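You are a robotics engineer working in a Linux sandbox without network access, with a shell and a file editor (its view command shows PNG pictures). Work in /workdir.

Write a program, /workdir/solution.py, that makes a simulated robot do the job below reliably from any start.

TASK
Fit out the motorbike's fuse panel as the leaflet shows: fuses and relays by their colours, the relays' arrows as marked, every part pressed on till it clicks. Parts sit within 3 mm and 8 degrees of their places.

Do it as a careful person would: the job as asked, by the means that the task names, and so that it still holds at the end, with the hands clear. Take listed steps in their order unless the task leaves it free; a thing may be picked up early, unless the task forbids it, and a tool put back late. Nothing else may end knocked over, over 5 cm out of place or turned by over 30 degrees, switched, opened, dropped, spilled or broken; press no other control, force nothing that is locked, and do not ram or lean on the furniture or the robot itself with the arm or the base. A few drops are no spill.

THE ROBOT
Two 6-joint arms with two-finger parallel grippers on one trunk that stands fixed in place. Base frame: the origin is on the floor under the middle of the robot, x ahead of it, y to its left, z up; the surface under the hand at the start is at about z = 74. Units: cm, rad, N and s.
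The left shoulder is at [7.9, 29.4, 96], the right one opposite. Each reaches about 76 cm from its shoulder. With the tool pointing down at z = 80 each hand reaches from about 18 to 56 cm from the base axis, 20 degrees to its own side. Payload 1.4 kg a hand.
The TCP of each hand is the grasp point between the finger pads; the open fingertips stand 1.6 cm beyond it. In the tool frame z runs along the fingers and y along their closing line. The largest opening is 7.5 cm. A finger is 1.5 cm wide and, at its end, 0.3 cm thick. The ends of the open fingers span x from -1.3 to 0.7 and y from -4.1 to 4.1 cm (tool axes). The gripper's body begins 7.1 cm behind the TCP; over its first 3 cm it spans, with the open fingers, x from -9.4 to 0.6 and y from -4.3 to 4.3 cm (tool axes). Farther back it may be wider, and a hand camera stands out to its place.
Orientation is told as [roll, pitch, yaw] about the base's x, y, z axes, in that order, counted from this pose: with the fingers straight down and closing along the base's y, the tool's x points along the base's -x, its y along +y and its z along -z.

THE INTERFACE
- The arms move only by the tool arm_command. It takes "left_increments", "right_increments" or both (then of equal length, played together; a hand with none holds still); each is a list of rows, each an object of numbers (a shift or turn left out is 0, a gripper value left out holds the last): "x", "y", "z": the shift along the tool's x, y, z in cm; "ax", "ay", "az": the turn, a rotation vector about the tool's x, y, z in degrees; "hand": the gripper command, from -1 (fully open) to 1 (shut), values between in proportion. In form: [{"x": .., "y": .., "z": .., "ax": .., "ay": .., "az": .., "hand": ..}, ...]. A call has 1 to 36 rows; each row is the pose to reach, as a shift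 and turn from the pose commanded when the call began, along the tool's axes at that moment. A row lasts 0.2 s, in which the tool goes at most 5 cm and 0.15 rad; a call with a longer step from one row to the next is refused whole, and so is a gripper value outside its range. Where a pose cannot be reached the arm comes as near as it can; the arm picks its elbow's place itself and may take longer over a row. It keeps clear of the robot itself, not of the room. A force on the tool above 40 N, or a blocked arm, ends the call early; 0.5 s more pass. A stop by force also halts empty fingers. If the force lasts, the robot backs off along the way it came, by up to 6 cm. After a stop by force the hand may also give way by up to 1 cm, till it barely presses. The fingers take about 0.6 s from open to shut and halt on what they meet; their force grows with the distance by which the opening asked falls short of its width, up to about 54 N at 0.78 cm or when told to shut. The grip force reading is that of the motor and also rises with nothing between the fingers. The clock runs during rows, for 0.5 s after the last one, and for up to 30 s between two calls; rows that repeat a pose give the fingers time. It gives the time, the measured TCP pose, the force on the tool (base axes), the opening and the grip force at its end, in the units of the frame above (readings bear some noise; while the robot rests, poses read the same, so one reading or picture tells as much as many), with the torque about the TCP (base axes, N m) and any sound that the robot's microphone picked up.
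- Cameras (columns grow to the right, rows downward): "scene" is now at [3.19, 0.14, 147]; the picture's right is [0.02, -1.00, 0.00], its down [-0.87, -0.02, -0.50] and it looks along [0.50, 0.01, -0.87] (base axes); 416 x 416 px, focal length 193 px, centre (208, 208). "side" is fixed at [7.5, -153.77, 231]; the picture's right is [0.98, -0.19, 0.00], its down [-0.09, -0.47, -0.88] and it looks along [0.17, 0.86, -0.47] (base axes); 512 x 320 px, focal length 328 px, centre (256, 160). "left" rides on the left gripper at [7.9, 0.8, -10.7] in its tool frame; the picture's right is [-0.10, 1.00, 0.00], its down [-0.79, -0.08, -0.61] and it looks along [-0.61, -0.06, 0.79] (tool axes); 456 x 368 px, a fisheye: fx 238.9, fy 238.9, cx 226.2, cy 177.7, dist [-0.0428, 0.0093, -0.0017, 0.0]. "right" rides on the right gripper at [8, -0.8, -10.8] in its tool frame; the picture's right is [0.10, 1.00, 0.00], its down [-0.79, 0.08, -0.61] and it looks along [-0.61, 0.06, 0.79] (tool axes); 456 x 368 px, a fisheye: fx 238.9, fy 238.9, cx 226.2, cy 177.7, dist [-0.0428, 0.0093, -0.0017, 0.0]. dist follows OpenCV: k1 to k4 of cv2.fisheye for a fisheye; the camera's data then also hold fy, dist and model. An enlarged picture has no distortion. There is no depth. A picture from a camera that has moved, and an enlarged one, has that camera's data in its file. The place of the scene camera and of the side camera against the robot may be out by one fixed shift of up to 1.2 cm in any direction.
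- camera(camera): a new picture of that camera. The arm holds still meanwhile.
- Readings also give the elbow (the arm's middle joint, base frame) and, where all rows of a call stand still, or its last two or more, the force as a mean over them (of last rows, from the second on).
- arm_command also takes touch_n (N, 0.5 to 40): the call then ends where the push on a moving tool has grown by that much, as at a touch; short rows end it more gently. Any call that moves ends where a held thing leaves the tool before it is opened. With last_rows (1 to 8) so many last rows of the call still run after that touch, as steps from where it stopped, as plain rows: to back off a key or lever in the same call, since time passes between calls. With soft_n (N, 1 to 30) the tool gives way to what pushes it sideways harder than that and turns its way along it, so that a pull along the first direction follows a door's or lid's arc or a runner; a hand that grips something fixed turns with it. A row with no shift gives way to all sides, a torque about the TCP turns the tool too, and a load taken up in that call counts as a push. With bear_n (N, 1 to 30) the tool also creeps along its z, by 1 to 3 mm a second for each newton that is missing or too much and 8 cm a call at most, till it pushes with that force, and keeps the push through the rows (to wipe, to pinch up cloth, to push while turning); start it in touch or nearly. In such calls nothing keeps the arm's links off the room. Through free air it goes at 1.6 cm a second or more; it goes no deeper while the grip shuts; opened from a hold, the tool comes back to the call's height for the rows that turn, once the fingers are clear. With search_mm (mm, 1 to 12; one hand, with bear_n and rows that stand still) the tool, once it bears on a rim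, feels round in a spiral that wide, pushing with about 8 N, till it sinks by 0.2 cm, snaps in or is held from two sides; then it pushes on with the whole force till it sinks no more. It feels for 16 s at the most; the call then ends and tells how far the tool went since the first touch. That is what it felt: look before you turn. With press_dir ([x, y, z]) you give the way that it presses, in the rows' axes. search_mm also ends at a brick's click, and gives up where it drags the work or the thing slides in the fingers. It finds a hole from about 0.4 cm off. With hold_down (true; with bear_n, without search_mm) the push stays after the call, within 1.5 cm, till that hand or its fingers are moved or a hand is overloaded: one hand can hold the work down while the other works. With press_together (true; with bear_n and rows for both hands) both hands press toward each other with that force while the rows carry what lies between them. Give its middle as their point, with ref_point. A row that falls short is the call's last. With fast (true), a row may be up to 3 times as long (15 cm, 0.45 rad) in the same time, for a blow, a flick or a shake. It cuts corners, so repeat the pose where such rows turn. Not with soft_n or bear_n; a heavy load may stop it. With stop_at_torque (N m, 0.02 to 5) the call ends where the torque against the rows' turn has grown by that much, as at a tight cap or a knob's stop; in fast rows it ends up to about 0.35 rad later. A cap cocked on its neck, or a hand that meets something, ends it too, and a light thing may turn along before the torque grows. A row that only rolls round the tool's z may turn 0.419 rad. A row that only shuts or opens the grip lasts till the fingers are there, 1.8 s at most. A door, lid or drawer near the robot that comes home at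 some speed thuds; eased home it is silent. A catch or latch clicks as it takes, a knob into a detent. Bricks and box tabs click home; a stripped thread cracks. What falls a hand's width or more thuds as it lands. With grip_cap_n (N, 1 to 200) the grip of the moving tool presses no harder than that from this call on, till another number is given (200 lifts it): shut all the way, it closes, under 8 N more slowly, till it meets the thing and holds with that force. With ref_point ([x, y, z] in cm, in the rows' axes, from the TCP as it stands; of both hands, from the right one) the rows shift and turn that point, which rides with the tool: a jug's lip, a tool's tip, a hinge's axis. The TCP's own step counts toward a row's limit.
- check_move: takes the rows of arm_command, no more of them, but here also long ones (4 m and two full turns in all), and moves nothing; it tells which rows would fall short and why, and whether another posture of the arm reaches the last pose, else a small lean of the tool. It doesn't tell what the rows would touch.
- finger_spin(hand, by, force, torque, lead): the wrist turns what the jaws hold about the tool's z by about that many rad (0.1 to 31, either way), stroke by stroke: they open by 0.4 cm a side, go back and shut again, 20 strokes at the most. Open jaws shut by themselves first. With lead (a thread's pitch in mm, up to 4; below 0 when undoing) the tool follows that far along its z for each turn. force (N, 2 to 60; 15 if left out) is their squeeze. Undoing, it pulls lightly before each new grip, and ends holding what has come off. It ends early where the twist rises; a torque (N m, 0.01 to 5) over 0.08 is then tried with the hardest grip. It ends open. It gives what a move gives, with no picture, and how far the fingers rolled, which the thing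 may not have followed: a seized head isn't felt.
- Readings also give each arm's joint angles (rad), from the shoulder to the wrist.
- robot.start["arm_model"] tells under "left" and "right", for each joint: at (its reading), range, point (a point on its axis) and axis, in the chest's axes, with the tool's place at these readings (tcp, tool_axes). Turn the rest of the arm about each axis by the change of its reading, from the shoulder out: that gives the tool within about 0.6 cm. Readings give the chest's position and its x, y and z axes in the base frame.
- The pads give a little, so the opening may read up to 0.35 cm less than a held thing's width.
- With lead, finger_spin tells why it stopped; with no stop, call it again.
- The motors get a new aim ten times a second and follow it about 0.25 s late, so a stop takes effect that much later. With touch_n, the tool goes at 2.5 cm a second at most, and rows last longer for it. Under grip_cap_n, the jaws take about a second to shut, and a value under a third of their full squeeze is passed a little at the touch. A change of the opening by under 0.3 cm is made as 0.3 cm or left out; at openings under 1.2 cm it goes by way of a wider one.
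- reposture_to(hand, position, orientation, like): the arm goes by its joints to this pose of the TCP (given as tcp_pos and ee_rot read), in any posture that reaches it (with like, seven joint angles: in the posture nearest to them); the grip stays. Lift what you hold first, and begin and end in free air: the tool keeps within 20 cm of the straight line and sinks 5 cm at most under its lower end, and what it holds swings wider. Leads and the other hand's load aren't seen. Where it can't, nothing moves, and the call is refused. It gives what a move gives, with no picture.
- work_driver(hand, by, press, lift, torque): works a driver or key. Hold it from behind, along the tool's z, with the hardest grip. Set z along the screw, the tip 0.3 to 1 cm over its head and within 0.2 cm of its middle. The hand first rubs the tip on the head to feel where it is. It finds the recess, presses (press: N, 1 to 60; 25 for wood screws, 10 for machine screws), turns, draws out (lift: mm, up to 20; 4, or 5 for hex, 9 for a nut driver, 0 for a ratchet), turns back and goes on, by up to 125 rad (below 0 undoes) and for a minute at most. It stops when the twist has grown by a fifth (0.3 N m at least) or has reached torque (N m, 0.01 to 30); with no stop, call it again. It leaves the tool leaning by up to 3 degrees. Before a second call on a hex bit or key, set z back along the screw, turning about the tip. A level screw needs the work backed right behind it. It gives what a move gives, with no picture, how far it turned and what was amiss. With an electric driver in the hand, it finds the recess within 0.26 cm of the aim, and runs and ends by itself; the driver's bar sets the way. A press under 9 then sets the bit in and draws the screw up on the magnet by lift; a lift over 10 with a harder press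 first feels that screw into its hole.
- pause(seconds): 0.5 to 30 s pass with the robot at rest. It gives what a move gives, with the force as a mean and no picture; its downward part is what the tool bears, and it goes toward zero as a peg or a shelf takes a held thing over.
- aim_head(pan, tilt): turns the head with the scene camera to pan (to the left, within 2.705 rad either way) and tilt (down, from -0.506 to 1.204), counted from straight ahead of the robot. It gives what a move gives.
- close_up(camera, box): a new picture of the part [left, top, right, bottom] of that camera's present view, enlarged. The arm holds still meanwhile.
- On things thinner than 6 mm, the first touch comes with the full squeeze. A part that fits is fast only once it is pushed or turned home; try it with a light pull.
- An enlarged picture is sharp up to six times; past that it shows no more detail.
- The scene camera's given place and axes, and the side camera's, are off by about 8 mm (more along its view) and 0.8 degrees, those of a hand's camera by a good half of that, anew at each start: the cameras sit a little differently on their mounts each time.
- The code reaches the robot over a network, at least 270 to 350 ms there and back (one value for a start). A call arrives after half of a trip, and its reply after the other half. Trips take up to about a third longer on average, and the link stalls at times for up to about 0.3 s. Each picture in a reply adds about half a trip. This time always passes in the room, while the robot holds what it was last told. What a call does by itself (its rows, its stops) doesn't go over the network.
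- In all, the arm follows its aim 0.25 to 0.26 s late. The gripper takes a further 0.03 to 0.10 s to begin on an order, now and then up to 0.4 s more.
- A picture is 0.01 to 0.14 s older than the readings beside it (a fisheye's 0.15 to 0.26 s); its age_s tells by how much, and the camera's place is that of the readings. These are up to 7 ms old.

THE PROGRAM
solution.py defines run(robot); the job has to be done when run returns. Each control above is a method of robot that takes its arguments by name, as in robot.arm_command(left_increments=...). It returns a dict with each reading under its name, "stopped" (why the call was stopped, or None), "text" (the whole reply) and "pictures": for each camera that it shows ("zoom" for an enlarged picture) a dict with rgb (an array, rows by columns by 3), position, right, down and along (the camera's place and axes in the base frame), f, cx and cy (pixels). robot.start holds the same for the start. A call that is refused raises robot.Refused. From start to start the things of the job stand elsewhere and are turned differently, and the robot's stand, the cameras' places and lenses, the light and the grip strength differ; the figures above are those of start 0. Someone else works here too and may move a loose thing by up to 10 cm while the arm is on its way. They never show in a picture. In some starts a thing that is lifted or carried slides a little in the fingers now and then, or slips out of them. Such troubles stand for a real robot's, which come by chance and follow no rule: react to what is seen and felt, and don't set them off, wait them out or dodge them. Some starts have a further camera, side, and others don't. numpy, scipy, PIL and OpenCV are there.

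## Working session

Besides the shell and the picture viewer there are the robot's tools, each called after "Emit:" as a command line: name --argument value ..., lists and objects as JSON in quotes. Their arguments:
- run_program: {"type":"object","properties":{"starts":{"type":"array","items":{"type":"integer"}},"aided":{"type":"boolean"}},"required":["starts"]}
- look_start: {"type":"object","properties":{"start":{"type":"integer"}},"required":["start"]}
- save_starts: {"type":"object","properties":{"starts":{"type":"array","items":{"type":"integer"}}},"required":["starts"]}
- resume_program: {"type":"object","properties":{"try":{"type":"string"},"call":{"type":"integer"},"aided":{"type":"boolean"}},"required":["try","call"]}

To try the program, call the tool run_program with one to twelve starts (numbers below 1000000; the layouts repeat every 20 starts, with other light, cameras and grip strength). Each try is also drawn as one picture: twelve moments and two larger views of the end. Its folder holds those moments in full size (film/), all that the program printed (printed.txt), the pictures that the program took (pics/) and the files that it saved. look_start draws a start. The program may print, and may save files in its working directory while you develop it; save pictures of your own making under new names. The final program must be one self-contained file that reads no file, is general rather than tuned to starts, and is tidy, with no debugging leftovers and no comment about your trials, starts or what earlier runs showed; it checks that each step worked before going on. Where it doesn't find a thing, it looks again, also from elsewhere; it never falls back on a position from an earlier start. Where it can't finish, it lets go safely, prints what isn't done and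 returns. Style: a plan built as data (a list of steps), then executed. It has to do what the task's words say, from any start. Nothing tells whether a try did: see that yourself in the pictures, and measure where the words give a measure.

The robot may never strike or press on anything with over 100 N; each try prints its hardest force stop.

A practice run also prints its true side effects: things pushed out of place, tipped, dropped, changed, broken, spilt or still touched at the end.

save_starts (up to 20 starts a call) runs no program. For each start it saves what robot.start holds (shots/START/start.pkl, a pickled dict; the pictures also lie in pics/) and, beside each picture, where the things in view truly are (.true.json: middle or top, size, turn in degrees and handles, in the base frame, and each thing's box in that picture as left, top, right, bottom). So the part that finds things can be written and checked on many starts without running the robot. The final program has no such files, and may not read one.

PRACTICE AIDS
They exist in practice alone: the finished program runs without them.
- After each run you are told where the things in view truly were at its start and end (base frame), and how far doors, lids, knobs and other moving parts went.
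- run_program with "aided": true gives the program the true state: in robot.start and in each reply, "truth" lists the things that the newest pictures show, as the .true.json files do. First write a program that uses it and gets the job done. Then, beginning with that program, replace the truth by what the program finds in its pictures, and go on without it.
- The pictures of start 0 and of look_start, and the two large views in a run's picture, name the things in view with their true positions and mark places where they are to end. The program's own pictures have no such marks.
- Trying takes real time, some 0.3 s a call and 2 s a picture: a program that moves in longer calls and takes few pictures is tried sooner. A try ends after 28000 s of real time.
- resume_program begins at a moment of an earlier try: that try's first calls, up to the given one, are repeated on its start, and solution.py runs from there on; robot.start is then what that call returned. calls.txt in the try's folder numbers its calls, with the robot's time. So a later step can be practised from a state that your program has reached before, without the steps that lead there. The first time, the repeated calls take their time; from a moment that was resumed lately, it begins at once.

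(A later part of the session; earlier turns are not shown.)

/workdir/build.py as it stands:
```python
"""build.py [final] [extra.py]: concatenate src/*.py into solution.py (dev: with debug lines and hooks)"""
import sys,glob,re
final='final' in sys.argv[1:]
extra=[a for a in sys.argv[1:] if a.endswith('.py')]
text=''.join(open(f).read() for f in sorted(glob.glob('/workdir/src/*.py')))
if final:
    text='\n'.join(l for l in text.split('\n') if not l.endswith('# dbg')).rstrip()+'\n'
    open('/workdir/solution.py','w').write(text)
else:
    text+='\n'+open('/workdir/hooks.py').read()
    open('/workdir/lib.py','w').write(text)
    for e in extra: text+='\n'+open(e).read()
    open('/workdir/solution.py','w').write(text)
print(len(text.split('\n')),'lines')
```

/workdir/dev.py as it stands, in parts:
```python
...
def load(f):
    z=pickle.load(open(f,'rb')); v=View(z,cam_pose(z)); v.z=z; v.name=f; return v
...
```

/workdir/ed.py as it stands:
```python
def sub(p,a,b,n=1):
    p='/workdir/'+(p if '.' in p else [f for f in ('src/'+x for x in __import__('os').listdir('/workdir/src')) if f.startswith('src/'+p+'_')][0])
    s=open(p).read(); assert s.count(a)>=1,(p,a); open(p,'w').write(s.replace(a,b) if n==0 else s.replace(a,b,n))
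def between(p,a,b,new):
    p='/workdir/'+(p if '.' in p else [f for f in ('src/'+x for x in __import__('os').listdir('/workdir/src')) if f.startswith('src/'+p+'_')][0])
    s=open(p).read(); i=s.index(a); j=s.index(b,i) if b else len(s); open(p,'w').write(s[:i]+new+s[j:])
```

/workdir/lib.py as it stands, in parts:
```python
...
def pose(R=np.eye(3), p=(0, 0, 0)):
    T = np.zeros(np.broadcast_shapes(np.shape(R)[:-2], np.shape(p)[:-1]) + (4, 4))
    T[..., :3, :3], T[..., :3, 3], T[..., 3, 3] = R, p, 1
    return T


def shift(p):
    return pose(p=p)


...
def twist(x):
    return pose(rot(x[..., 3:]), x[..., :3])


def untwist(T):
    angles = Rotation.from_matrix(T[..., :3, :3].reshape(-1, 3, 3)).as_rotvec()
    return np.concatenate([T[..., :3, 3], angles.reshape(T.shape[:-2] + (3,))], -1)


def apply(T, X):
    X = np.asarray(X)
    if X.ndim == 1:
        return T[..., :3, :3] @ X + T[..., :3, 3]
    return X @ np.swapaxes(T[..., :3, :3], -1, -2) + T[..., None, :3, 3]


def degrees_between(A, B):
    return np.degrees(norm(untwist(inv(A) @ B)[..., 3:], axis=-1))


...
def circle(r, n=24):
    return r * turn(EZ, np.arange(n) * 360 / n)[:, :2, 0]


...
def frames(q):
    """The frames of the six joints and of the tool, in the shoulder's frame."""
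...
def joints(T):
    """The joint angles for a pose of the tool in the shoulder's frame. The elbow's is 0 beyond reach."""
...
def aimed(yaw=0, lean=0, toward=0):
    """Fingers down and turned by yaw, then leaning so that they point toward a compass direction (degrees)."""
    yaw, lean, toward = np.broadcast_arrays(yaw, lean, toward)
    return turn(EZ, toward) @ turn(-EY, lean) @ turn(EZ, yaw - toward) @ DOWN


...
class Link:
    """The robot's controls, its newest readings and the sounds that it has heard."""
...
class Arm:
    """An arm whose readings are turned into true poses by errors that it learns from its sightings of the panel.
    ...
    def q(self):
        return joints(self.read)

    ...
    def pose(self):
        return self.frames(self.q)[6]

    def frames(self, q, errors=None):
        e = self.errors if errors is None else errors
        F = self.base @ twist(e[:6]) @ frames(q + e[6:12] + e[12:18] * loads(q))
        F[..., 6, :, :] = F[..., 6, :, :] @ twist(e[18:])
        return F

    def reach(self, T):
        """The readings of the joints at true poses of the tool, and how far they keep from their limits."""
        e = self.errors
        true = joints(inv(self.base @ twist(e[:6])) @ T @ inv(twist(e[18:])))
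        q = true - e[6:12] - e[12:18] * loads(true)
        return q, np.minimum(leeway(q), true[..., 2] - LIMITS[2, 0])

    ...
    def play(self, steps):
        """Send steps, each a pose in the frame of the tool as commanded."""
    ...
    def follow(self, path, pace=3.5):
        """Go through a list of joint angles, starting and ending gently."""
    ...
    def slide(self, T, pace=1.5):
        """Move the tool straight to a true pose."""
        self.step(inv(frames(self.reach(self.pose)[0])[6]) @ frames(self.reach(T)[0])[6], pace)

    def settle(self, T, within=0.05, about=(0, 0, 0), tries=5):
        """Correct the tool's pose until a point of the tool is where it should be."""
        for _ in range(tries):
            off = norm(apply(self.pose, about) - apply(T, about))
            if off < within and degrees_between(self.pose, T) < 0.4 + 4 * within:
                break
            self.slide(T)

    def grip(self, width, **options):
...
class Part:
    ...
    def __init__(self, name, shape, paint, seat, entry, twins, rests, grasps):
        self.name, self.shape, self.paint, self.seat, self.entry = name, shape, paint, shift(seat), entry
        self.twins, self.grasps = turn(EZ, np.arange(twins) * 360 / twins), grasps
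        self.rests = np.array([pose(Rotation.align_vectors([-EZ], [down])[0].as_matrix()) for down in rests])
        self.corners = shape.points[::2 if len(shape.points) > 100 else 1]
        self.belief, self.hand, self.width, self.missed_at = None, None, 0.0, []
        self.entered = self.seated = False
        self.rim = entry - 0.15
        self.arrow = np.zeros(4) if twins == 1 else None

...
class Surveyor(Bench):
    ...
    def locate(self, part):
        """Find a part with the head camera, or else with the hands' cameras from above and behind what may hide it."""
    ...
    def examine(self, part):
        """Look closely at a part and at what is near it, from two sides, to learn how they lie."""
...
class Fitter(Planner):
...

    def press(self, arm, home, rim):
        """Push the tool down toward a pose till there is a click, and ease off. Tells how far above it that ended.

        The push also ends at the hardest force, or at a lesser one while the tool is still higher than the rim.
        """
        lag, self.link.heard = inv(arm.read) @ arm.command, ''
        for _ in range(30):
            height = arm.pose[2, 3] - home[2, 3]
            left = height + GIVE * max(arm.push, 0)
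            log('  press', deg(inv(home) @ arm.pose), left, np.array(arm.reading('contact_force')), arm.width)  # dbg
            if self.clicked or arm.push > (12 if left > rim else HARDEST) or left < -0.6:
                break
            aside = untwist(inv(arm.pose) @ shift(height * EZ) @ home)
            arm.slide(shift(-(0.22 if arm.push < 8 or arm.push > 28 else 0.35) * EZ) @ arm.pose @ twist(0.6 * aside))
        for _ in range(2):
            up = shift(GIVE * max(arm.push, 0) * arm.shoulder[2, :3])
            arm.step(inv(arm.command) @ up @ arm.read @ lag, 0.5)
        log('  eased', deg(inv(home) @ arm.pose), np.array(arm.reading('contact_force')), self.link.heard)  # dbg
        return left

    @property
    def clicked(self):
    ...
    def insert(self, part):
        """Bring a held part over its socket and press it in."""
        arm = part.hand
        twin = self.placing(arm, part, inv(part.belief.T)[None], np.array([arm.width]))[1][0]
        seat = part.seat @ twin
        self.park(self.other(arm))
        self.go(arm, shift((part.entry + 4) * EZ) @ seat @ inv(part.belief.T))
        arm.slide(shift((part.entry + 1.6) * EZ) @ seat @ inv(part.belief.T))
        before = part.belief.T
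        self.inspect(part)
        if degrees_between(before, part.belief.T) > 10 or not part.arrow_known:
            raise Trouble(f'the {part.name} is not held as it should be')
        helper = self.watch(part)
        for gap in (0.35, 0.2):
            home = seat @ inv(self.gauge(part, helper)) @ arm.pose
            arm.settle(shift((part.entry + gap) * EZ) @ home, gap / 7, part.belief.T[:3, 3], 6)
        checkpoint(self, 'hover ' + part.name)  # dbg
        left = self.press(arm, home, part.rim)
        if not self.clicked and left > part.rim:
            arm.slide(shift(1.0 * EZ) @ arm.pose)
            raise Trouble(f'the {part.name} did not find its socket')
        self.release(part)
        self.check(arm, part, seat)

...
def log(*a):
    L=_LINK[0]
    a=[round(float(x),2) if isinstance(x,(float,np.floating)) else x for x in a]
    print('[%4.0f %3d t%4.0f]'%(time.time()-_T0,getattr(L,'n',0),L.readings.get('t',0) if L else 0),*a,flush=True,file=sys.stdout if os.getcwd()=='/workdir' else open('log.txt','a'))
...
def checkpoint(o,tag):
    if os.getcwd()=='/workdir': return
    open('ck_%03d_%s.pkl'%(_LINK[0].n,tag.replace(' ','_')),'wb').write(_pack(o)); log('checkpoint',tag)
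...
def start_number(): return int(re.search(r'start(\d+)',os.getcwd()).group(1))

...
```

Emit:
run_program --starts '[20,23]'

```text
start 20: the program ran to its end; ended at 241 s after 174 calls; force stops 0; side effects: none; picture: runs/017_start20/film.png
truly, at the start (base frame, cm): yellow blade fuse middle [31.0, 10.9, 74.3], turned 90.0 degrees; red blade fuse middle [30.7, 29.9, 74.3], turned -55.0 degrees; blue blade fuse middle [39.7, -4.4, 74.3], turned -1.0 degrees; green blade fuse middle [28.9, 3.0, 74.3], turned -67.0 degrees; white relay middle [46.9, 26.0, 75.4], turned -44.0 degrees; blue relay middle [41.2, 25.5, 75.4], turned 138.0 degrees; flasher can middle [61.2, 11.9, 75.5], turned -102.0 degrees; red ignition unit middle [31.6, -8.6, 75.2], turned -152.0 degrees; clear fuse lid middle [34.6, -19.5, 75.2], turned 49.0 degrees; orange blade fuse middle [36.5, 12.0, 76.3], turned -90.0 degrees; fuse stand middle [36.5, 12.0, 75.0], turned -90.0 degrees; flasher stand middle [51.0, -17.5, 75.2], turned -90.0 degrees; relay stand middle [48.9, 19.6, 75.2], turned -108.0 degrees; float chamber lid middle [58.7, 36.2, 77.2], turned -90.0 degrees
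truly, at the end (base frame, cm): yellow blade fuse middle [31.0, 10.9, 74.3], turned 90.0 degrees; red blade fuse middle [30.7, 29.9, 74.3], turned -55.0 degrees; blue blade fuse middle [39.7, -4.4, 74.3], turned -1.0 degrees; green blade fuse middle [28.9, 3.0, 74.3], turned -67.0 degrees; white relay middle [46.9, 26.0, 75.4], turned -44.0 degrees; blue relay middle [41.2, 25.5, 75.4], turned 138.0 degrees; flasher can middle [61.2, 11.9, 75.5], turned -102.0 degrees; red ignition unit middle [31.6, -8.6, 75.2], turned -152.0 degrees; clear fuse lid middle [34.6, -19.5, 75.2], turned 49.0 degrees

start 23: the program ran to its end; ended at 233 s after 174 calls; force stops 0; side effects: none; picture: runs/017_start23/film.png
truly, at the start (base frame, cm): yellow blade fuse middle [37.3, 39.3, 74.3], turned 106.0 degrees; red blade fuse middle [28.7, 38.5, 74.3], turned -104.0 degrees; blue blade fuse middle [26.5, 27.6, 74.3], turned 59.0 degrees; green blade fuse middle [36.6, 14.2, 74.3], turned 159.0 degrees; white relay middle [56.4, 27.1, 75.4], turned 43.0 degrees; blue relay middle [42.9, 35.9, 75.4], turned 164.0 degrees; flasher can middle [23.6, 5.4, 75.5], turned 75.0 degrees; red ignition unit middle [32.4, 4.7, 75.2], turned -111.0 degrees; clear fuse lid middle [31.3, -7.4, 75.2], turned 55.0 degrees; orange blade fuse middle [31.5, 22.0, 76.3], turned -90.0 degrees; fuse stand middle [31.5, 22.0, 75.0], turned -90.0 degrees; flasher stand middle [46.0, -7.5, 75.2], turned -90.0 degrees; relay stand middle [42.7, 31.0, 75.2], turned -101.0 degrees; float chamber lid middle [53.7, 46.2, 77.2], turned -90.0 degrees; brass float middle [60.2, 41.5, 77.8], turned -90.0 degrees
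truly, at the end (base frame, cm): yellow blade fuse middle [37.3, 39.3, 74.3], turned 106.0 degrees; red blade fuse middle [28.7, 38.5, 74.3], turned -104.0 degrees; blue blade fuse middle [26.5, 27.6, 74.3], turned 59.0 degrees; green blade fuse middle [36.6, 14.2, 74.3], turned 159.0 degrees; white relay middle [56.4, 27.1, 75.4], turned 43.0 degrees; blue relay middle [42.9, 35.9, 75.4], turned 164.0 degrees; flasher can middle [23.6, 5.4, 75.5], turned 75.0 degrees; red ignition unit middle [32.4, 4.7, 75.2], turned -111.0 degrees; clear fuse lid middle [31.3, -7.4, 75.2], turned 55.0 degrees; float chamber lid middle [53.7, 46.2, 77.2], turned -90.0 degrees; relay stand middle [42.7, 31.0, 75.2], turned -101.0 degrees; black carburettor top middle [59.0, 51.5, 77.2], turned -90.0 degrees; orange blade fuse middle [31.5, 22.0, 76.3], turned -90.0 degrees; fuse stand middle [31.5, 22.0, 75.0], turned -90.0 degrees; brass float middle [60.2, 41.5, 77.8], turned -90.0 degrees
```

```bash
cd /workdir && cat > p_fric.py <<'EOF'
import pickle,sys,glob,numpy as np
import matplotlib; matplotlib.use('Agg'); import matplotlib.pyplot as plt
fs=sorted(glob.glob('runs/%s_start*/fric.pkl'%sys.argv[1]))
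fig,ax=plt.subplots(6,len(fs),figsize=(16,12),squeeze=False)
for c,f in enumerate(fs):
    d=pickle.load(open(f,'rb')); qs,qc,q=(np.array([x[k] for x in d]) for k in (3,4,5))
    for j in range(6):
        lag=(qc-q)[:,j]*1000; dq=np.r_[0,np.diff(q[:,j])]*1000
        ax[j,c].plot(lag,'k-',lw=.5); ax[j,c].scatter(range(len(lag)),lag,c=np.where(dq>.7,'r',np.where(dq<-.7,'b','0.7')),s=14)
    print(np.array([x[7] for x in d]).reshape(-1,7).round(2))
plt.tight_layout(); plt.savefig('/tmp/f.png',dpi=80)
EOF
python3 p_fric.py 017
```

```text
Traceback (most recent call last):
  File "/workdir/p_fric.py", line 2, in <module>
    import matplotlib; matplotlib.use('Agg'); import matplotlib.pyplot as plt
    ^^^^^^^^^^^^^^^^^
ModuleNotFoundError: No module named 'matplotlib'
```

```bash
cd /workdir && cat > p_fric.py <<'EOF'
import pickle,sys,glob,numpy as np,cv2
np.set_printoptions(precision=1,suppress=True,linewidth=200)
fs=sorted(glob.glob('runs/%s_start*/fric.pkl'%sys.argv[1]))
im=np.full((6*160,1600,3),255,np.uint8)
for c,f in enumerate(fs[:2]):
    d=pickle.load(open(f,'rb')); qs,qc,q=(np.array([x[k] for x in d]) for k in (3,4,5))
    for j in range(6):
        lag=(qc-q)[:,j]*1000; dq=np.r_[0,np.diff(q[:,j])]*1000
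        P=np.c_[c*800+4*np.arange(len(lag)),160*j+80-lag*2.5].astype(int)
        for v in(-20,-10,0,10,20): cv2.line(im,(c*800,int(160*j+80-v*2.5)),(c*800+790,int(160*j+80-v*2.5)),(220,220,220) if v else (120,120,120))
        cv2.polylines(im,[P],False,(0,0,0))
        for p,m in zip(P,dq): cv2.circle(im,tuple(map(int,p)),2,(0,0,255) if m>.7 else (255,0,0) if m<-.7 else (170,170,170),-1)
    e=np.array([x[7] for x in d]).reshape(-1,7); print('median',np.median(e,0)*10,'90%',np.percentile(e,90,axis=0)*10)
cv2.imwrite('/tmp/f.png',im)
EOF
python3 p_fric.py 017
```

```text
median [13.   1.3  0.8  1.   0.9  1.   1.1] 90% [13.   2.7  1.6  2.   1.8  1.7  1.7]
median [13.   1.8  1.   1.   1.   1.2  1. ] 90% [13.   3.2  1.8  1.6  1.8  2.1  1.9]
```

View /tmp/f.png

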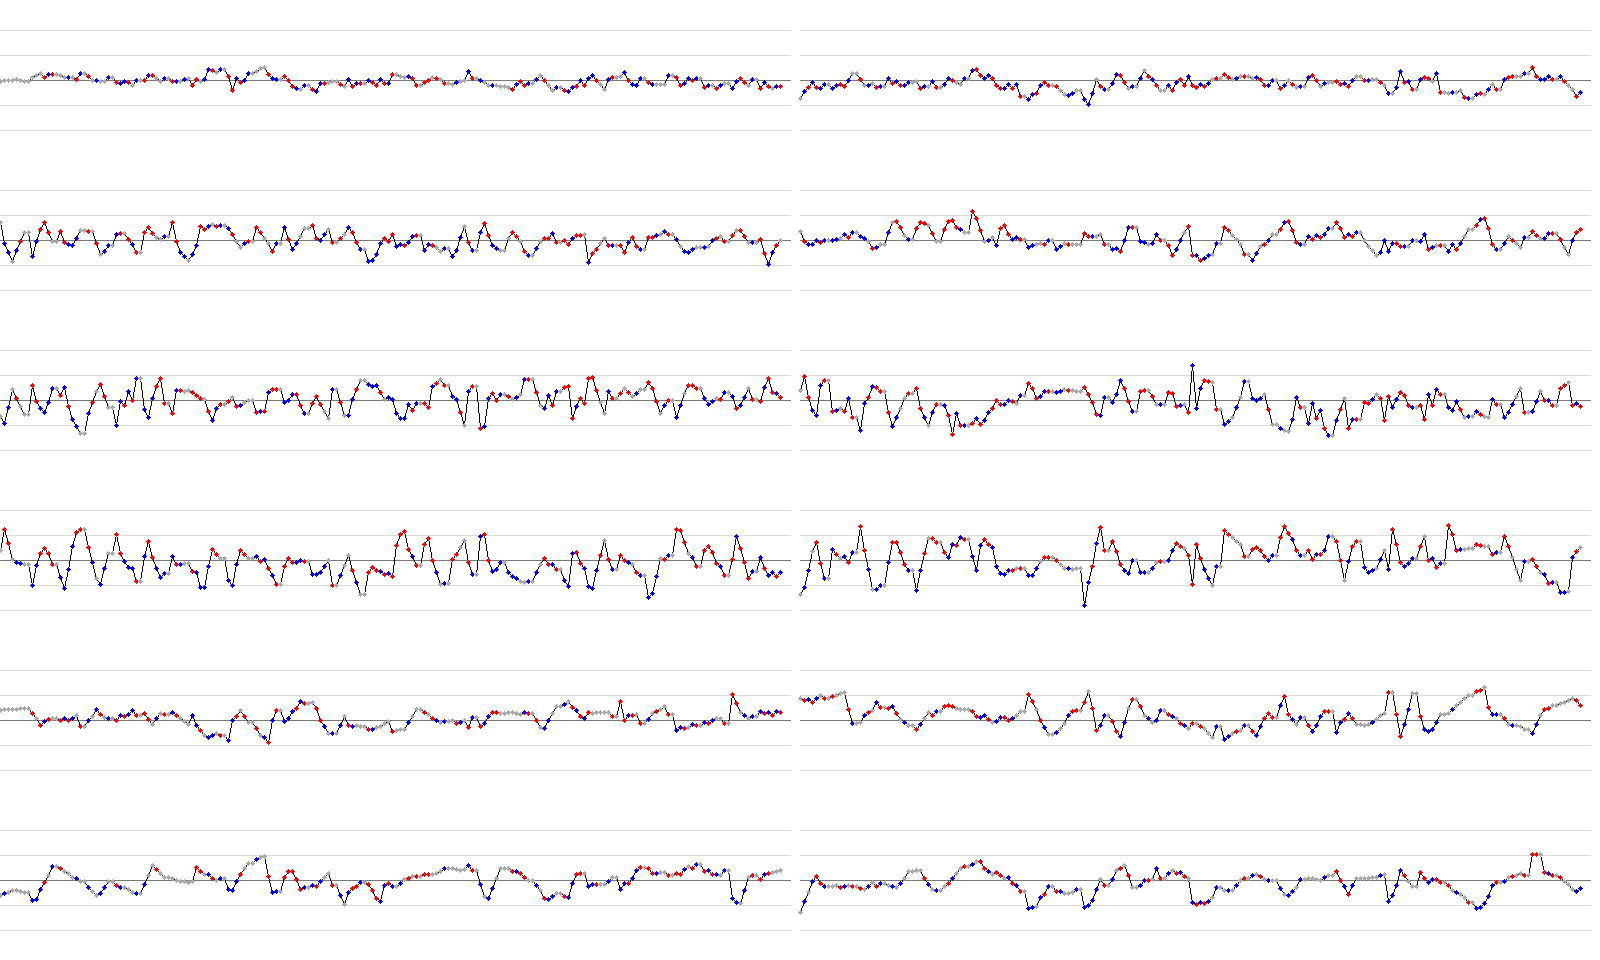

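```bash
cd /workdir && cat > p_fric2.py <<'EOF'
import pickle,sys,glob,numpy as np
np.set_printoptions(precision=1,suppress=True,linewidth=200,sign=' ')
d=pickle.load(open('runs/017_start20/fric.pkl','rb')); qs,qc,q=(np.array([x[k] for x in d])*1000 for k in (3,4,5))
for i in range(7,35): print(d[i][2],'err',(qs-q)[i],'lag',(qc-q)[i],'%.2f'%d[i][7])
for f in sorted(glob.glob('runs/017_start*/fric.pkl')):
    d=pickle.load(open(f,'rb')); qs,qc,q=(np.array([x[k] for x in d])*1000 for k in (3,4,5)); n=np.array([x[2] for x in d])
    i=np.flatnonzero((n>=3)&(n<6))
    for j in range(6):
        A=np.c_[(qc[i+1]-qc[i])[:,j],(qc-q)[i,j],(qc[i]-qc[i-1])[:,j],(q[i]-q[i-1])[:,j]]; y=(q[i+1]-q[i])[:,j]
        c=np.linalg.lstsq(A,y,rcond=None)[0]; print(j,np.round(c*10),'res %.2f'%np.std(y-A@c),'err sd %.2f'%np.std((qs-q)[i,j]))
EOF
python3 p_fric2.py
```

```text
0 err [  1.  -40.2  74.9 -41.2   0.8  -7.7] lag [-0.6  3.  -5.7 -1.7  4.5 -4.8] 0.94
1 err [ 1.5 -9.4 11.3 -8.1 -2.1 -3.3] lag [  0.8  -6.4   6.  -10.2   2.4  -8.2] 0.11
2 err [ 0.9  5.8 -6.8  7.8 -1.7  0.3] lag [ 1.7 -0.6 -0.7 -2.4  0.8 -7.9] 0.07
3 err [ 0.7  5.  -2.6  4.9 -3.1  4. ] lag [ 2.4  4.4 -3.4  2.5 -2.4 -3.9] 0.16
4 err [-1.3  2.8 -1.5  2.1  1.8  2.7] lag [ 1.1  7.2 -4.8  4.6 -0.7 -1.2] 0.09
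5 err [ 1.2 -4.   3.7 -2.   0.8  2.9] lag [ 2.4  3.2 -1.1  2.6  0.1  1.8] 0.10
6 err [ 0.  -3.6  5.6 -4.3  0.7  3.7] lag [ 2.4 -0.5  4.5 -1.6  0.8  5.5] 0.05
0 err [  0.   11.7  34.7 -46.4  -0.    0. ] lag [ 2.4 -0.5  4.5 -1.6  0.8  5.5] 1.30
1 err [-0.5  3.6 -2.6 -5.3 -0.9 -1. ] lag [ 1.9  3.2  1.9 -7.  -0.1  4.6] 0.20
2 err [-0.9 -4.2  3.  -4.3  0.7 -1.2] lag [  1.   -0.9   4.8 -11.3   0.5   3.4] 0.11
3 err [ 0.1 -1.  -7.3  7.7 -0.5 -0.8] lag [ 1.1 -2.  -2.4 -3.6 -0.   2.6] 0.23
4 err [ 0.  -0.  -5.5  9.2  0.6 -1.4] lag [ 1.1 -2.  -7.9  5.5  0.6  1.2] 0.14
5 err [-0.9  2.7 -2.5  5.5  1.  -0.6] lag [  0.2   0.7 -10.4  11.1   1.7   0.6] 0.10
6 err [ 2.2  3.2 -3.   1.1 -4.2 -1.2] lag [  2.4   3.9 -13.5  12.1  -2.5  -0.6] 0.06
0 err [  1.8  32.2 -36.3   5.3  -0.9  -4.7] lag [  2.4   3.9 -13.5  12.1  -2.5  -0.6] 0.82
1 err [-0.9 -0.6  8.4 -7.3  2.3 -2.2] lag [ 1.5  3.4 -5.2  4.9 -0.2 -2.9] 0.20
2 err [-1.5  0.1  4.2 -6.   1.7 -1.6] lag [-0.1  3.5 -1.  -1.2  1.5 -4.4] 0.12
3 err [-0.3 -4.8  4.3 -6.1  2.8 -1.7] lag [-0.4 -1.3  3.3 -7.2  4.3 -6.1] 0.11
4 err [-0.3 -4.5  2.8 -2.6 -2.   0.8] lag [-0.7 -5.8  6.1 -9.9  2.3 -5.4] 0.12
5 err [ 0.   1.2 -4.8  6.4 -1.5  2.2] lag [-0.7 -4.6  1.3 -3.5  0.9 -3.2] 0.08
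6 err [ 1.5  2.7 -4.5  6.  -0.3  2.5] lag [ 0.8 -2.  -3.2  2.5  0.6 -0.7] 0.08
0 err [  0.  -11.7 -34.4  46.1   0.    0. ] lag [ 0.8 -2.  -3.2  2.5  0.6 -0.7] 1.30
1 err [-1.9  4.1 -6.9  7.8 -0.9 -1.6] lag [ -1.1   2.2 -10.2  10.4  -0.3  -2.3] 0.10
2 err [-0.4  0.3  9.8 -7.8  2.  -0.6] lag [-1.5  2.5 -0.4  2.6  1.7 -2.9] 0.28
3 err [ 1.1  0.3 -1.8 -3.4 -0.2 -0.3] lag [-0.4  2.7 -2.2 -0.8  1.5 -3.2] 0.15
4 err [-0.7 -2.7  5.7 -2.2  0.8 -0.7] lag [-1.1  0.1  3.5 -3.   2.3 -3.9] 0.10
5 err [-1.1 -1.9 -3.8 -0.5  1.5 -1.2] lag [-2.2 -1.8 -0.3 -3.5  3.8 -5.1] 0.22
6 err [ 1.8 -3.4  9.1 -5.1 -2.1 -0.3] lag [-0.4 -5.2  8.7 -8.6  1.7 -5.5] 0.15
0 [-253.    3.  265. -264.] res 1.32 err sd 1.55
1 [-46.   4.  52. -51.] res 1.89 err sd 2.74
2 [-86.   7.  91. -93.] res 3.57 err sd 4.44
3 [-28.   3.  34. -33.] res 2.81 err sd 4.56
4 [-15.   3.  21. -22.] res 1.72 err sd 1.91
5 [-56.   3.  61. -60.] res 1.65 err sd 2.37
0 [ 195.    2. -183.  184.] res 1.83 err sd 1.92
1 [ 23.   4. -17.  17.] res 1.73 err sd 2.37
2 [ 1.  4.  7. -8.] res 3.88 err sd 4.28
3 [ -5.   4.  10. -11.] res 3.08 err sd 4.30
4 [ 48.   2. -42.  43.] res 2.15 err sd 2.97
5 [-23.   3.  29. -30.] res 1.72 err sd 2.14
```

```bash
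cd /workdir && cat > x_fric.py <<'EOF'
def run(robot):
    link=Link(robot); rng=np.random.default_rng(start_number()); out=[]
    for arm in [Arm(link,'left'),Arm(link,'right')]:
        for pi,(P,R) in enumerate((((42,8*arm.side,88),aimed(20,10,0)),((34,16*arm.side,92),aimed(-50*arm.side,50,-60*arm.side)))):
            q=arm.reach(shift(P)@R)[0]; arm.follow([arm.q,q])
            for k in range(42):
                T=frames(q)[6]@twist(rng.normal(size=6)*[.5,.5,.5,.01,.01,.01]); v=k%7
                D=inv(arm.command)@T; x=untwist(D)
                amp,n,per=[(0,1,2),(0,8,2),(1.5,8,4),(1,12,3),(2,18,4),(1.2,8,2),(2.5,12,2)][v]
                t=np.arange(n); a=np.radians(amp)*(1-(t+1)/n)
                w=np.c_[np.zeros((n,3)),a*np.cos(2*np.pi*t/per),a*np.cos(2*np.pi*t/per+(np.pi/2 if per>2 else 0)),a*np.cos(2*np.pi*t/per+1)]
                arm.play([twist(x/2),*(D@twist(w))])
                out.append((arm.name,pi,v,joints(T)-arm.q,(arm.read-T)[:3,3]))
        arm.follow([arm.q,joints(shift((20, 26 * arm.side, 5)) @ aimed(50 * arm.side))])
    pickle.dump(out,open('fric.pkl','wb'))
EOF
python3 build.py x_fric.py; cat > p_fric.py <<'EOF'
import pickle,sys,glob,numpy as np
np.set_printoptions(precision=1,suppress=True,linewidth=200)
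D=[(f,)+x for f in sorted(glob.glob('runs/%s_start*/fric.pkl'%sys.argv[1])) for x in pickle.load(open(f,'rb'))]
for v in range(7):
    groups={}
    for f,a,p,vv,dq,dx in D:
        if vv==v: groups.setdefault((f,a,p),[]).append(np.r_[dq*1000,dx*10])
    G=np.array(list(groups.values())); print(v,'sd',np.sqrt(G.var(1,ddof=1).mean(0)),'rms',np.sqrt((G**2).mean((0,1))),'bias',np.sqrt((G.mean(1)**2).mean(0))[6:])
EOF
```

```text
1910 lines
```

Emit:
run_program --starts '[20,23]'

```text
start 20: the program ran to its end; ended at 529 s after 174 calls; force stops 0; side effects: none; picture: runs/018_start20/film.png
truly, at the start (base frame, cm): yellow blade fuse middle [31.0, 10.9, 74.3], turned 90.0 degrees; red blade fuse middle [30.7, 29.9, 74.3], turned -55.0 degrees; blue blade fuse middle [39.7, -4.4, 74.3], turned -1.0 degrees; green blade fuse middle [28.9, 3.0, 74.3], turned -67.0 degrees; white relay middle [46.9, 26.0, 75.4], turned -44.0 degrees; blue relay middle [41.2, 25.5, 75.4], turned 138.0 degrees; flasher can middle [61.2, 11.9, 75.5], turned -102.0 degrees; red ignition unit middle [31.6, -8.6, 75.2], turned -152.0 degrees; clear fuse lid middle [34.6, -19.5, 75.2], turned 49.0 degrees; orange blade fuse middle [36.5, 12.0, 76.3], turned -90.0 degrees; fuse stand middle [36.5, 12.0, 75.0], turned -90.0 degrees; flasher stand middle [51.0, -17.5, 75.2], turned -90.0 degrees; relay stand middle [48.9, 19.6, 75.2], turned -108.0 degrees; float chamber lid middle [58.7, 36.2, 77.2], turned -90.0 degrees
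truly, at the end (base frame, cm): yellow blade fuse middle [31.0, 10.9, 74.3], turned 90.0 degrees; red blade fuse middle [30.7, 29.9, 74.3], turned -55.0 degrees; blue blade fuse middle [39.7, -4.4, 74.3], turned -1.0 degrees; green blade fuse middle [28.9, 3.0, 74.3], turned -67.0 degrees; white relay middle [46.9, 26.0, 75.4], turned -44.0 degrees; blue relay middle [41.2, 25.5, 75.4], turned 138.0 degrees; flasher can middle [61.2, 11.9, 75.5], turned -102.0 degrees; red ignition unit middle [31.6, -8.6, 75.2], turned -152.0 degrees; clear fuse lid middle [34.6, -19.5, 75.2], turned 49.0 degrees

start 23: the program ran to its end; ended at 518 s after 174 calls; force stops 0; side effects: none; picture: runs/018_start23/film.png
truly, at the start (base frame, cm): yellow blade fuse middle [37.3, 39.3, 74.3], turned 106.0 degrees; red blade fuse middle [28.7, 38.5, 74.3], turned -104.0 degrees; blue blade fuse middle [26.5, 27.6, 74.3], turned 59.0 degrees; green blade fuse middle [36.6, 14.2, 74.3], turned 159.0 degrees; white relay middle [56.4, 27.1, 75.4], turned 43.0 degrees; blue relay middle [42.9, 35.9, 75.4], turned 164.0 degrees; flasher can middle [23.6, 5.4, 75.5], turned 75.0 degrees; red ignition unit middle [32.4, 4.7, 75.2], turned -111.0 degrees; clear fuse lid middle [31.3, -7.4, 75.2], turned 55.0 degrees; orange blade fuse middle [31.5, 22.0, 76.3], turned -90.0 degrees; fuse stand middle [31.5, 22.0, 75.0], turned -90.0 degrees; flasher stand middle [46.0, -7.5, 75.2], turned -90.0 degrees; relay stand middle [42.7, 31.0, 75.2], turned -101.0 degrees; float chamber lid middle [53.7, 46.2, 77.2], turned -90.0 degrees; brass float middle [60.2, 41.5, 77.8], turned -90.0 degrees
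truly, at the end (base frame, cm): yellow blade fuse middle [37.3, 39.3, 74.3], turned 106.0 degrees; red blade fuse middle [28.7, 38.5, 74.3], turned -104.0 degrees; blue blade fuse middle [26.5, 27.6, 74.3], turned 59.0 degrees; green blade fuse middle [36.6, 14.2, 74.3], turned 159.0 degrees; white relay middle [56.4, 27.1, 75.4], turned 43.0 degrees; blue relay middle [42.9, 35.9, 75.4], turned 164.0 degrees; flasher can middle [23.6, 5.4, 75.5], turned 75.0 degrees; red ignition unit middle [32.4, 4.7, 75.2], turned -111.0 degrees; clear fuse lid middle [31.3, -7.4, 75.2], turned 55.0 degrees; float chamber lid middle [53.7, 46.2, 77.2], turned -90.0 degrees; relay stand middle [42.7, 31.0, 75.2], turned -101.0 degrees; black carburettor top middle [59.0, 51.5, 77.2], turned -90.0 degrees; orange blade fuse middle [31.5, 22.0, 76.3], turned -90.0 degrees; fuse stand middle [31.5, 22.0, 75.0], turned -90.0 degrees
```

```bash
cd /workdir && python3 p_fric.py 018
```

```text
0 sd [2.6 4.4 6.3 8.  5.8 7.3 1.1 0.8 0.8] rms [12.   8.8  7.9 10.3 18.8 15.7  1.2  1.5  1.4] bias [0.7 1.3 1.2]
1 sd [ 2.8  5.6  7.4 10.5  6.3  7.7  1.   0.7  0.9] rms [12.5 10.2  9.6 13.3 20.1 16.7  1.3  1.5  1.4] bias [0.9 1.3 1.2]
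2 sd [2.2 4.  6.7 7.1 4.6 5.6 0.6 0.5 0.7] rms [13.8  9.2  9.7 11.8 21.4 15.7  1.   1.4  1.2] bias [0.9 1.4 1.1]
3 sd [2.4 3.  4.4 5.3 4.4 5.5 0.6 0.5 0.5] rms [12.8  9.1  7.8 10.4 20.4 15.7  1.1  1.3  1.1] bias [0.9 1.2 1. ]
4 sd [2.1 2.4 4.9 4.7 4.2 4.9 0.6 0.4 0.6] rms [12.6  8.5  9.4 11.4 20.2 15.4  1.   1.3  1.2] bias [0.8 1.3 1. ]
5 sd [2.3 3.  4.7 4.6 4.1 4.6 0.5 0.6 0.7] rms [12.8  9.2  9.3 11.  21.4 16.3  0.9  1.3  1.1] bias [0.8 1.2 0.9]
6 sd [1.7 2.8 4.2 5.  3.7 4.2 0.5 0.5 0.5] rms [12.9  9.3  7.9 10.7 20.8 16.5  1.1  1.3  1. ] bias [1.  1.3 0.9]
```

```bash
cd /workdir && cat > e1.py <<'EOF'
from ed import *
sub('f',"        self.rim = entry - 0.15\n","")
sub('j','''    def press(self, arm, home, rim):
        """Push the tool down toward a pose till there is a click, and ease off. Tells how far above it that ended.

        The push also ends at the hardest force, or at a lesser one while the tool is still higher than the rim.
        """''','''    def press(self, arm, home, rim):
        """Push the tool down toward a pose till there is a click, and ease off.

        The push also ends at the hardest force, or at a lesser one while the tool is still higher than the rim.
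        """''')
sub('j',"  # dbg\n        return left\n","  # dbg\n")
sub('j','''        left = self.press(arm, home, part.rim)
        if not self.clicked and left > part.rim:
''','''        self.press(arm, home, part.entry + 0.2)
        if not self.clicked and arm.pose[2, 3] - home[2, 3] > part.entry - 0.15:
''')
sub('j',"gap / 7, part.belief.T[:3, 3], 6)","gap / 3, part.belief.T[:3, 3])")
sub('e','''        for _ in range(tries):
            off = norm(apply(self.pose, about) - apply(T, about))
            if off < within and degrees_between(self.pose, T) < 0.4 + 4 * within:
                break
            self.slide(T)
''','''        for _ in range(tries):
            off = norm(apply(self.pose, about) - apply(T, about))
            if off < within and degrees_between(self.pose, T) < 0.5 + 4 * within:
                break
            self.slide(self.pose @ twist((1 if off > 0.3 else 0.7) * untwist(inv(self.pose) @ T)))
''')
sub('e',"def settle(self, T, within=0.05,","def settle(self, T, within=0.08,")
EOF
python3 e1.py; cat > x_see.py <<'EOF'
def see(b,name):
    p=b.parts[name]
    for k in range(3):
        try:
            if not p.belief: b.locate(p)
            b.examine(p); log('SEEN',name,p.middle,p.pose[:3,2],p.pose[:3,0],p.arrow); break
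        except Trouble as t: log('TROUBLE',t); print(name,t)
    if name=='lid': checkpoint(b,'seen')
def STEPS(b,steps):
    return b,steps[:4]+[(w,see,a) for w,_,a in steps[4:]]
EOF
python3 build.py x_see.py
```

```text
1903 lines
```

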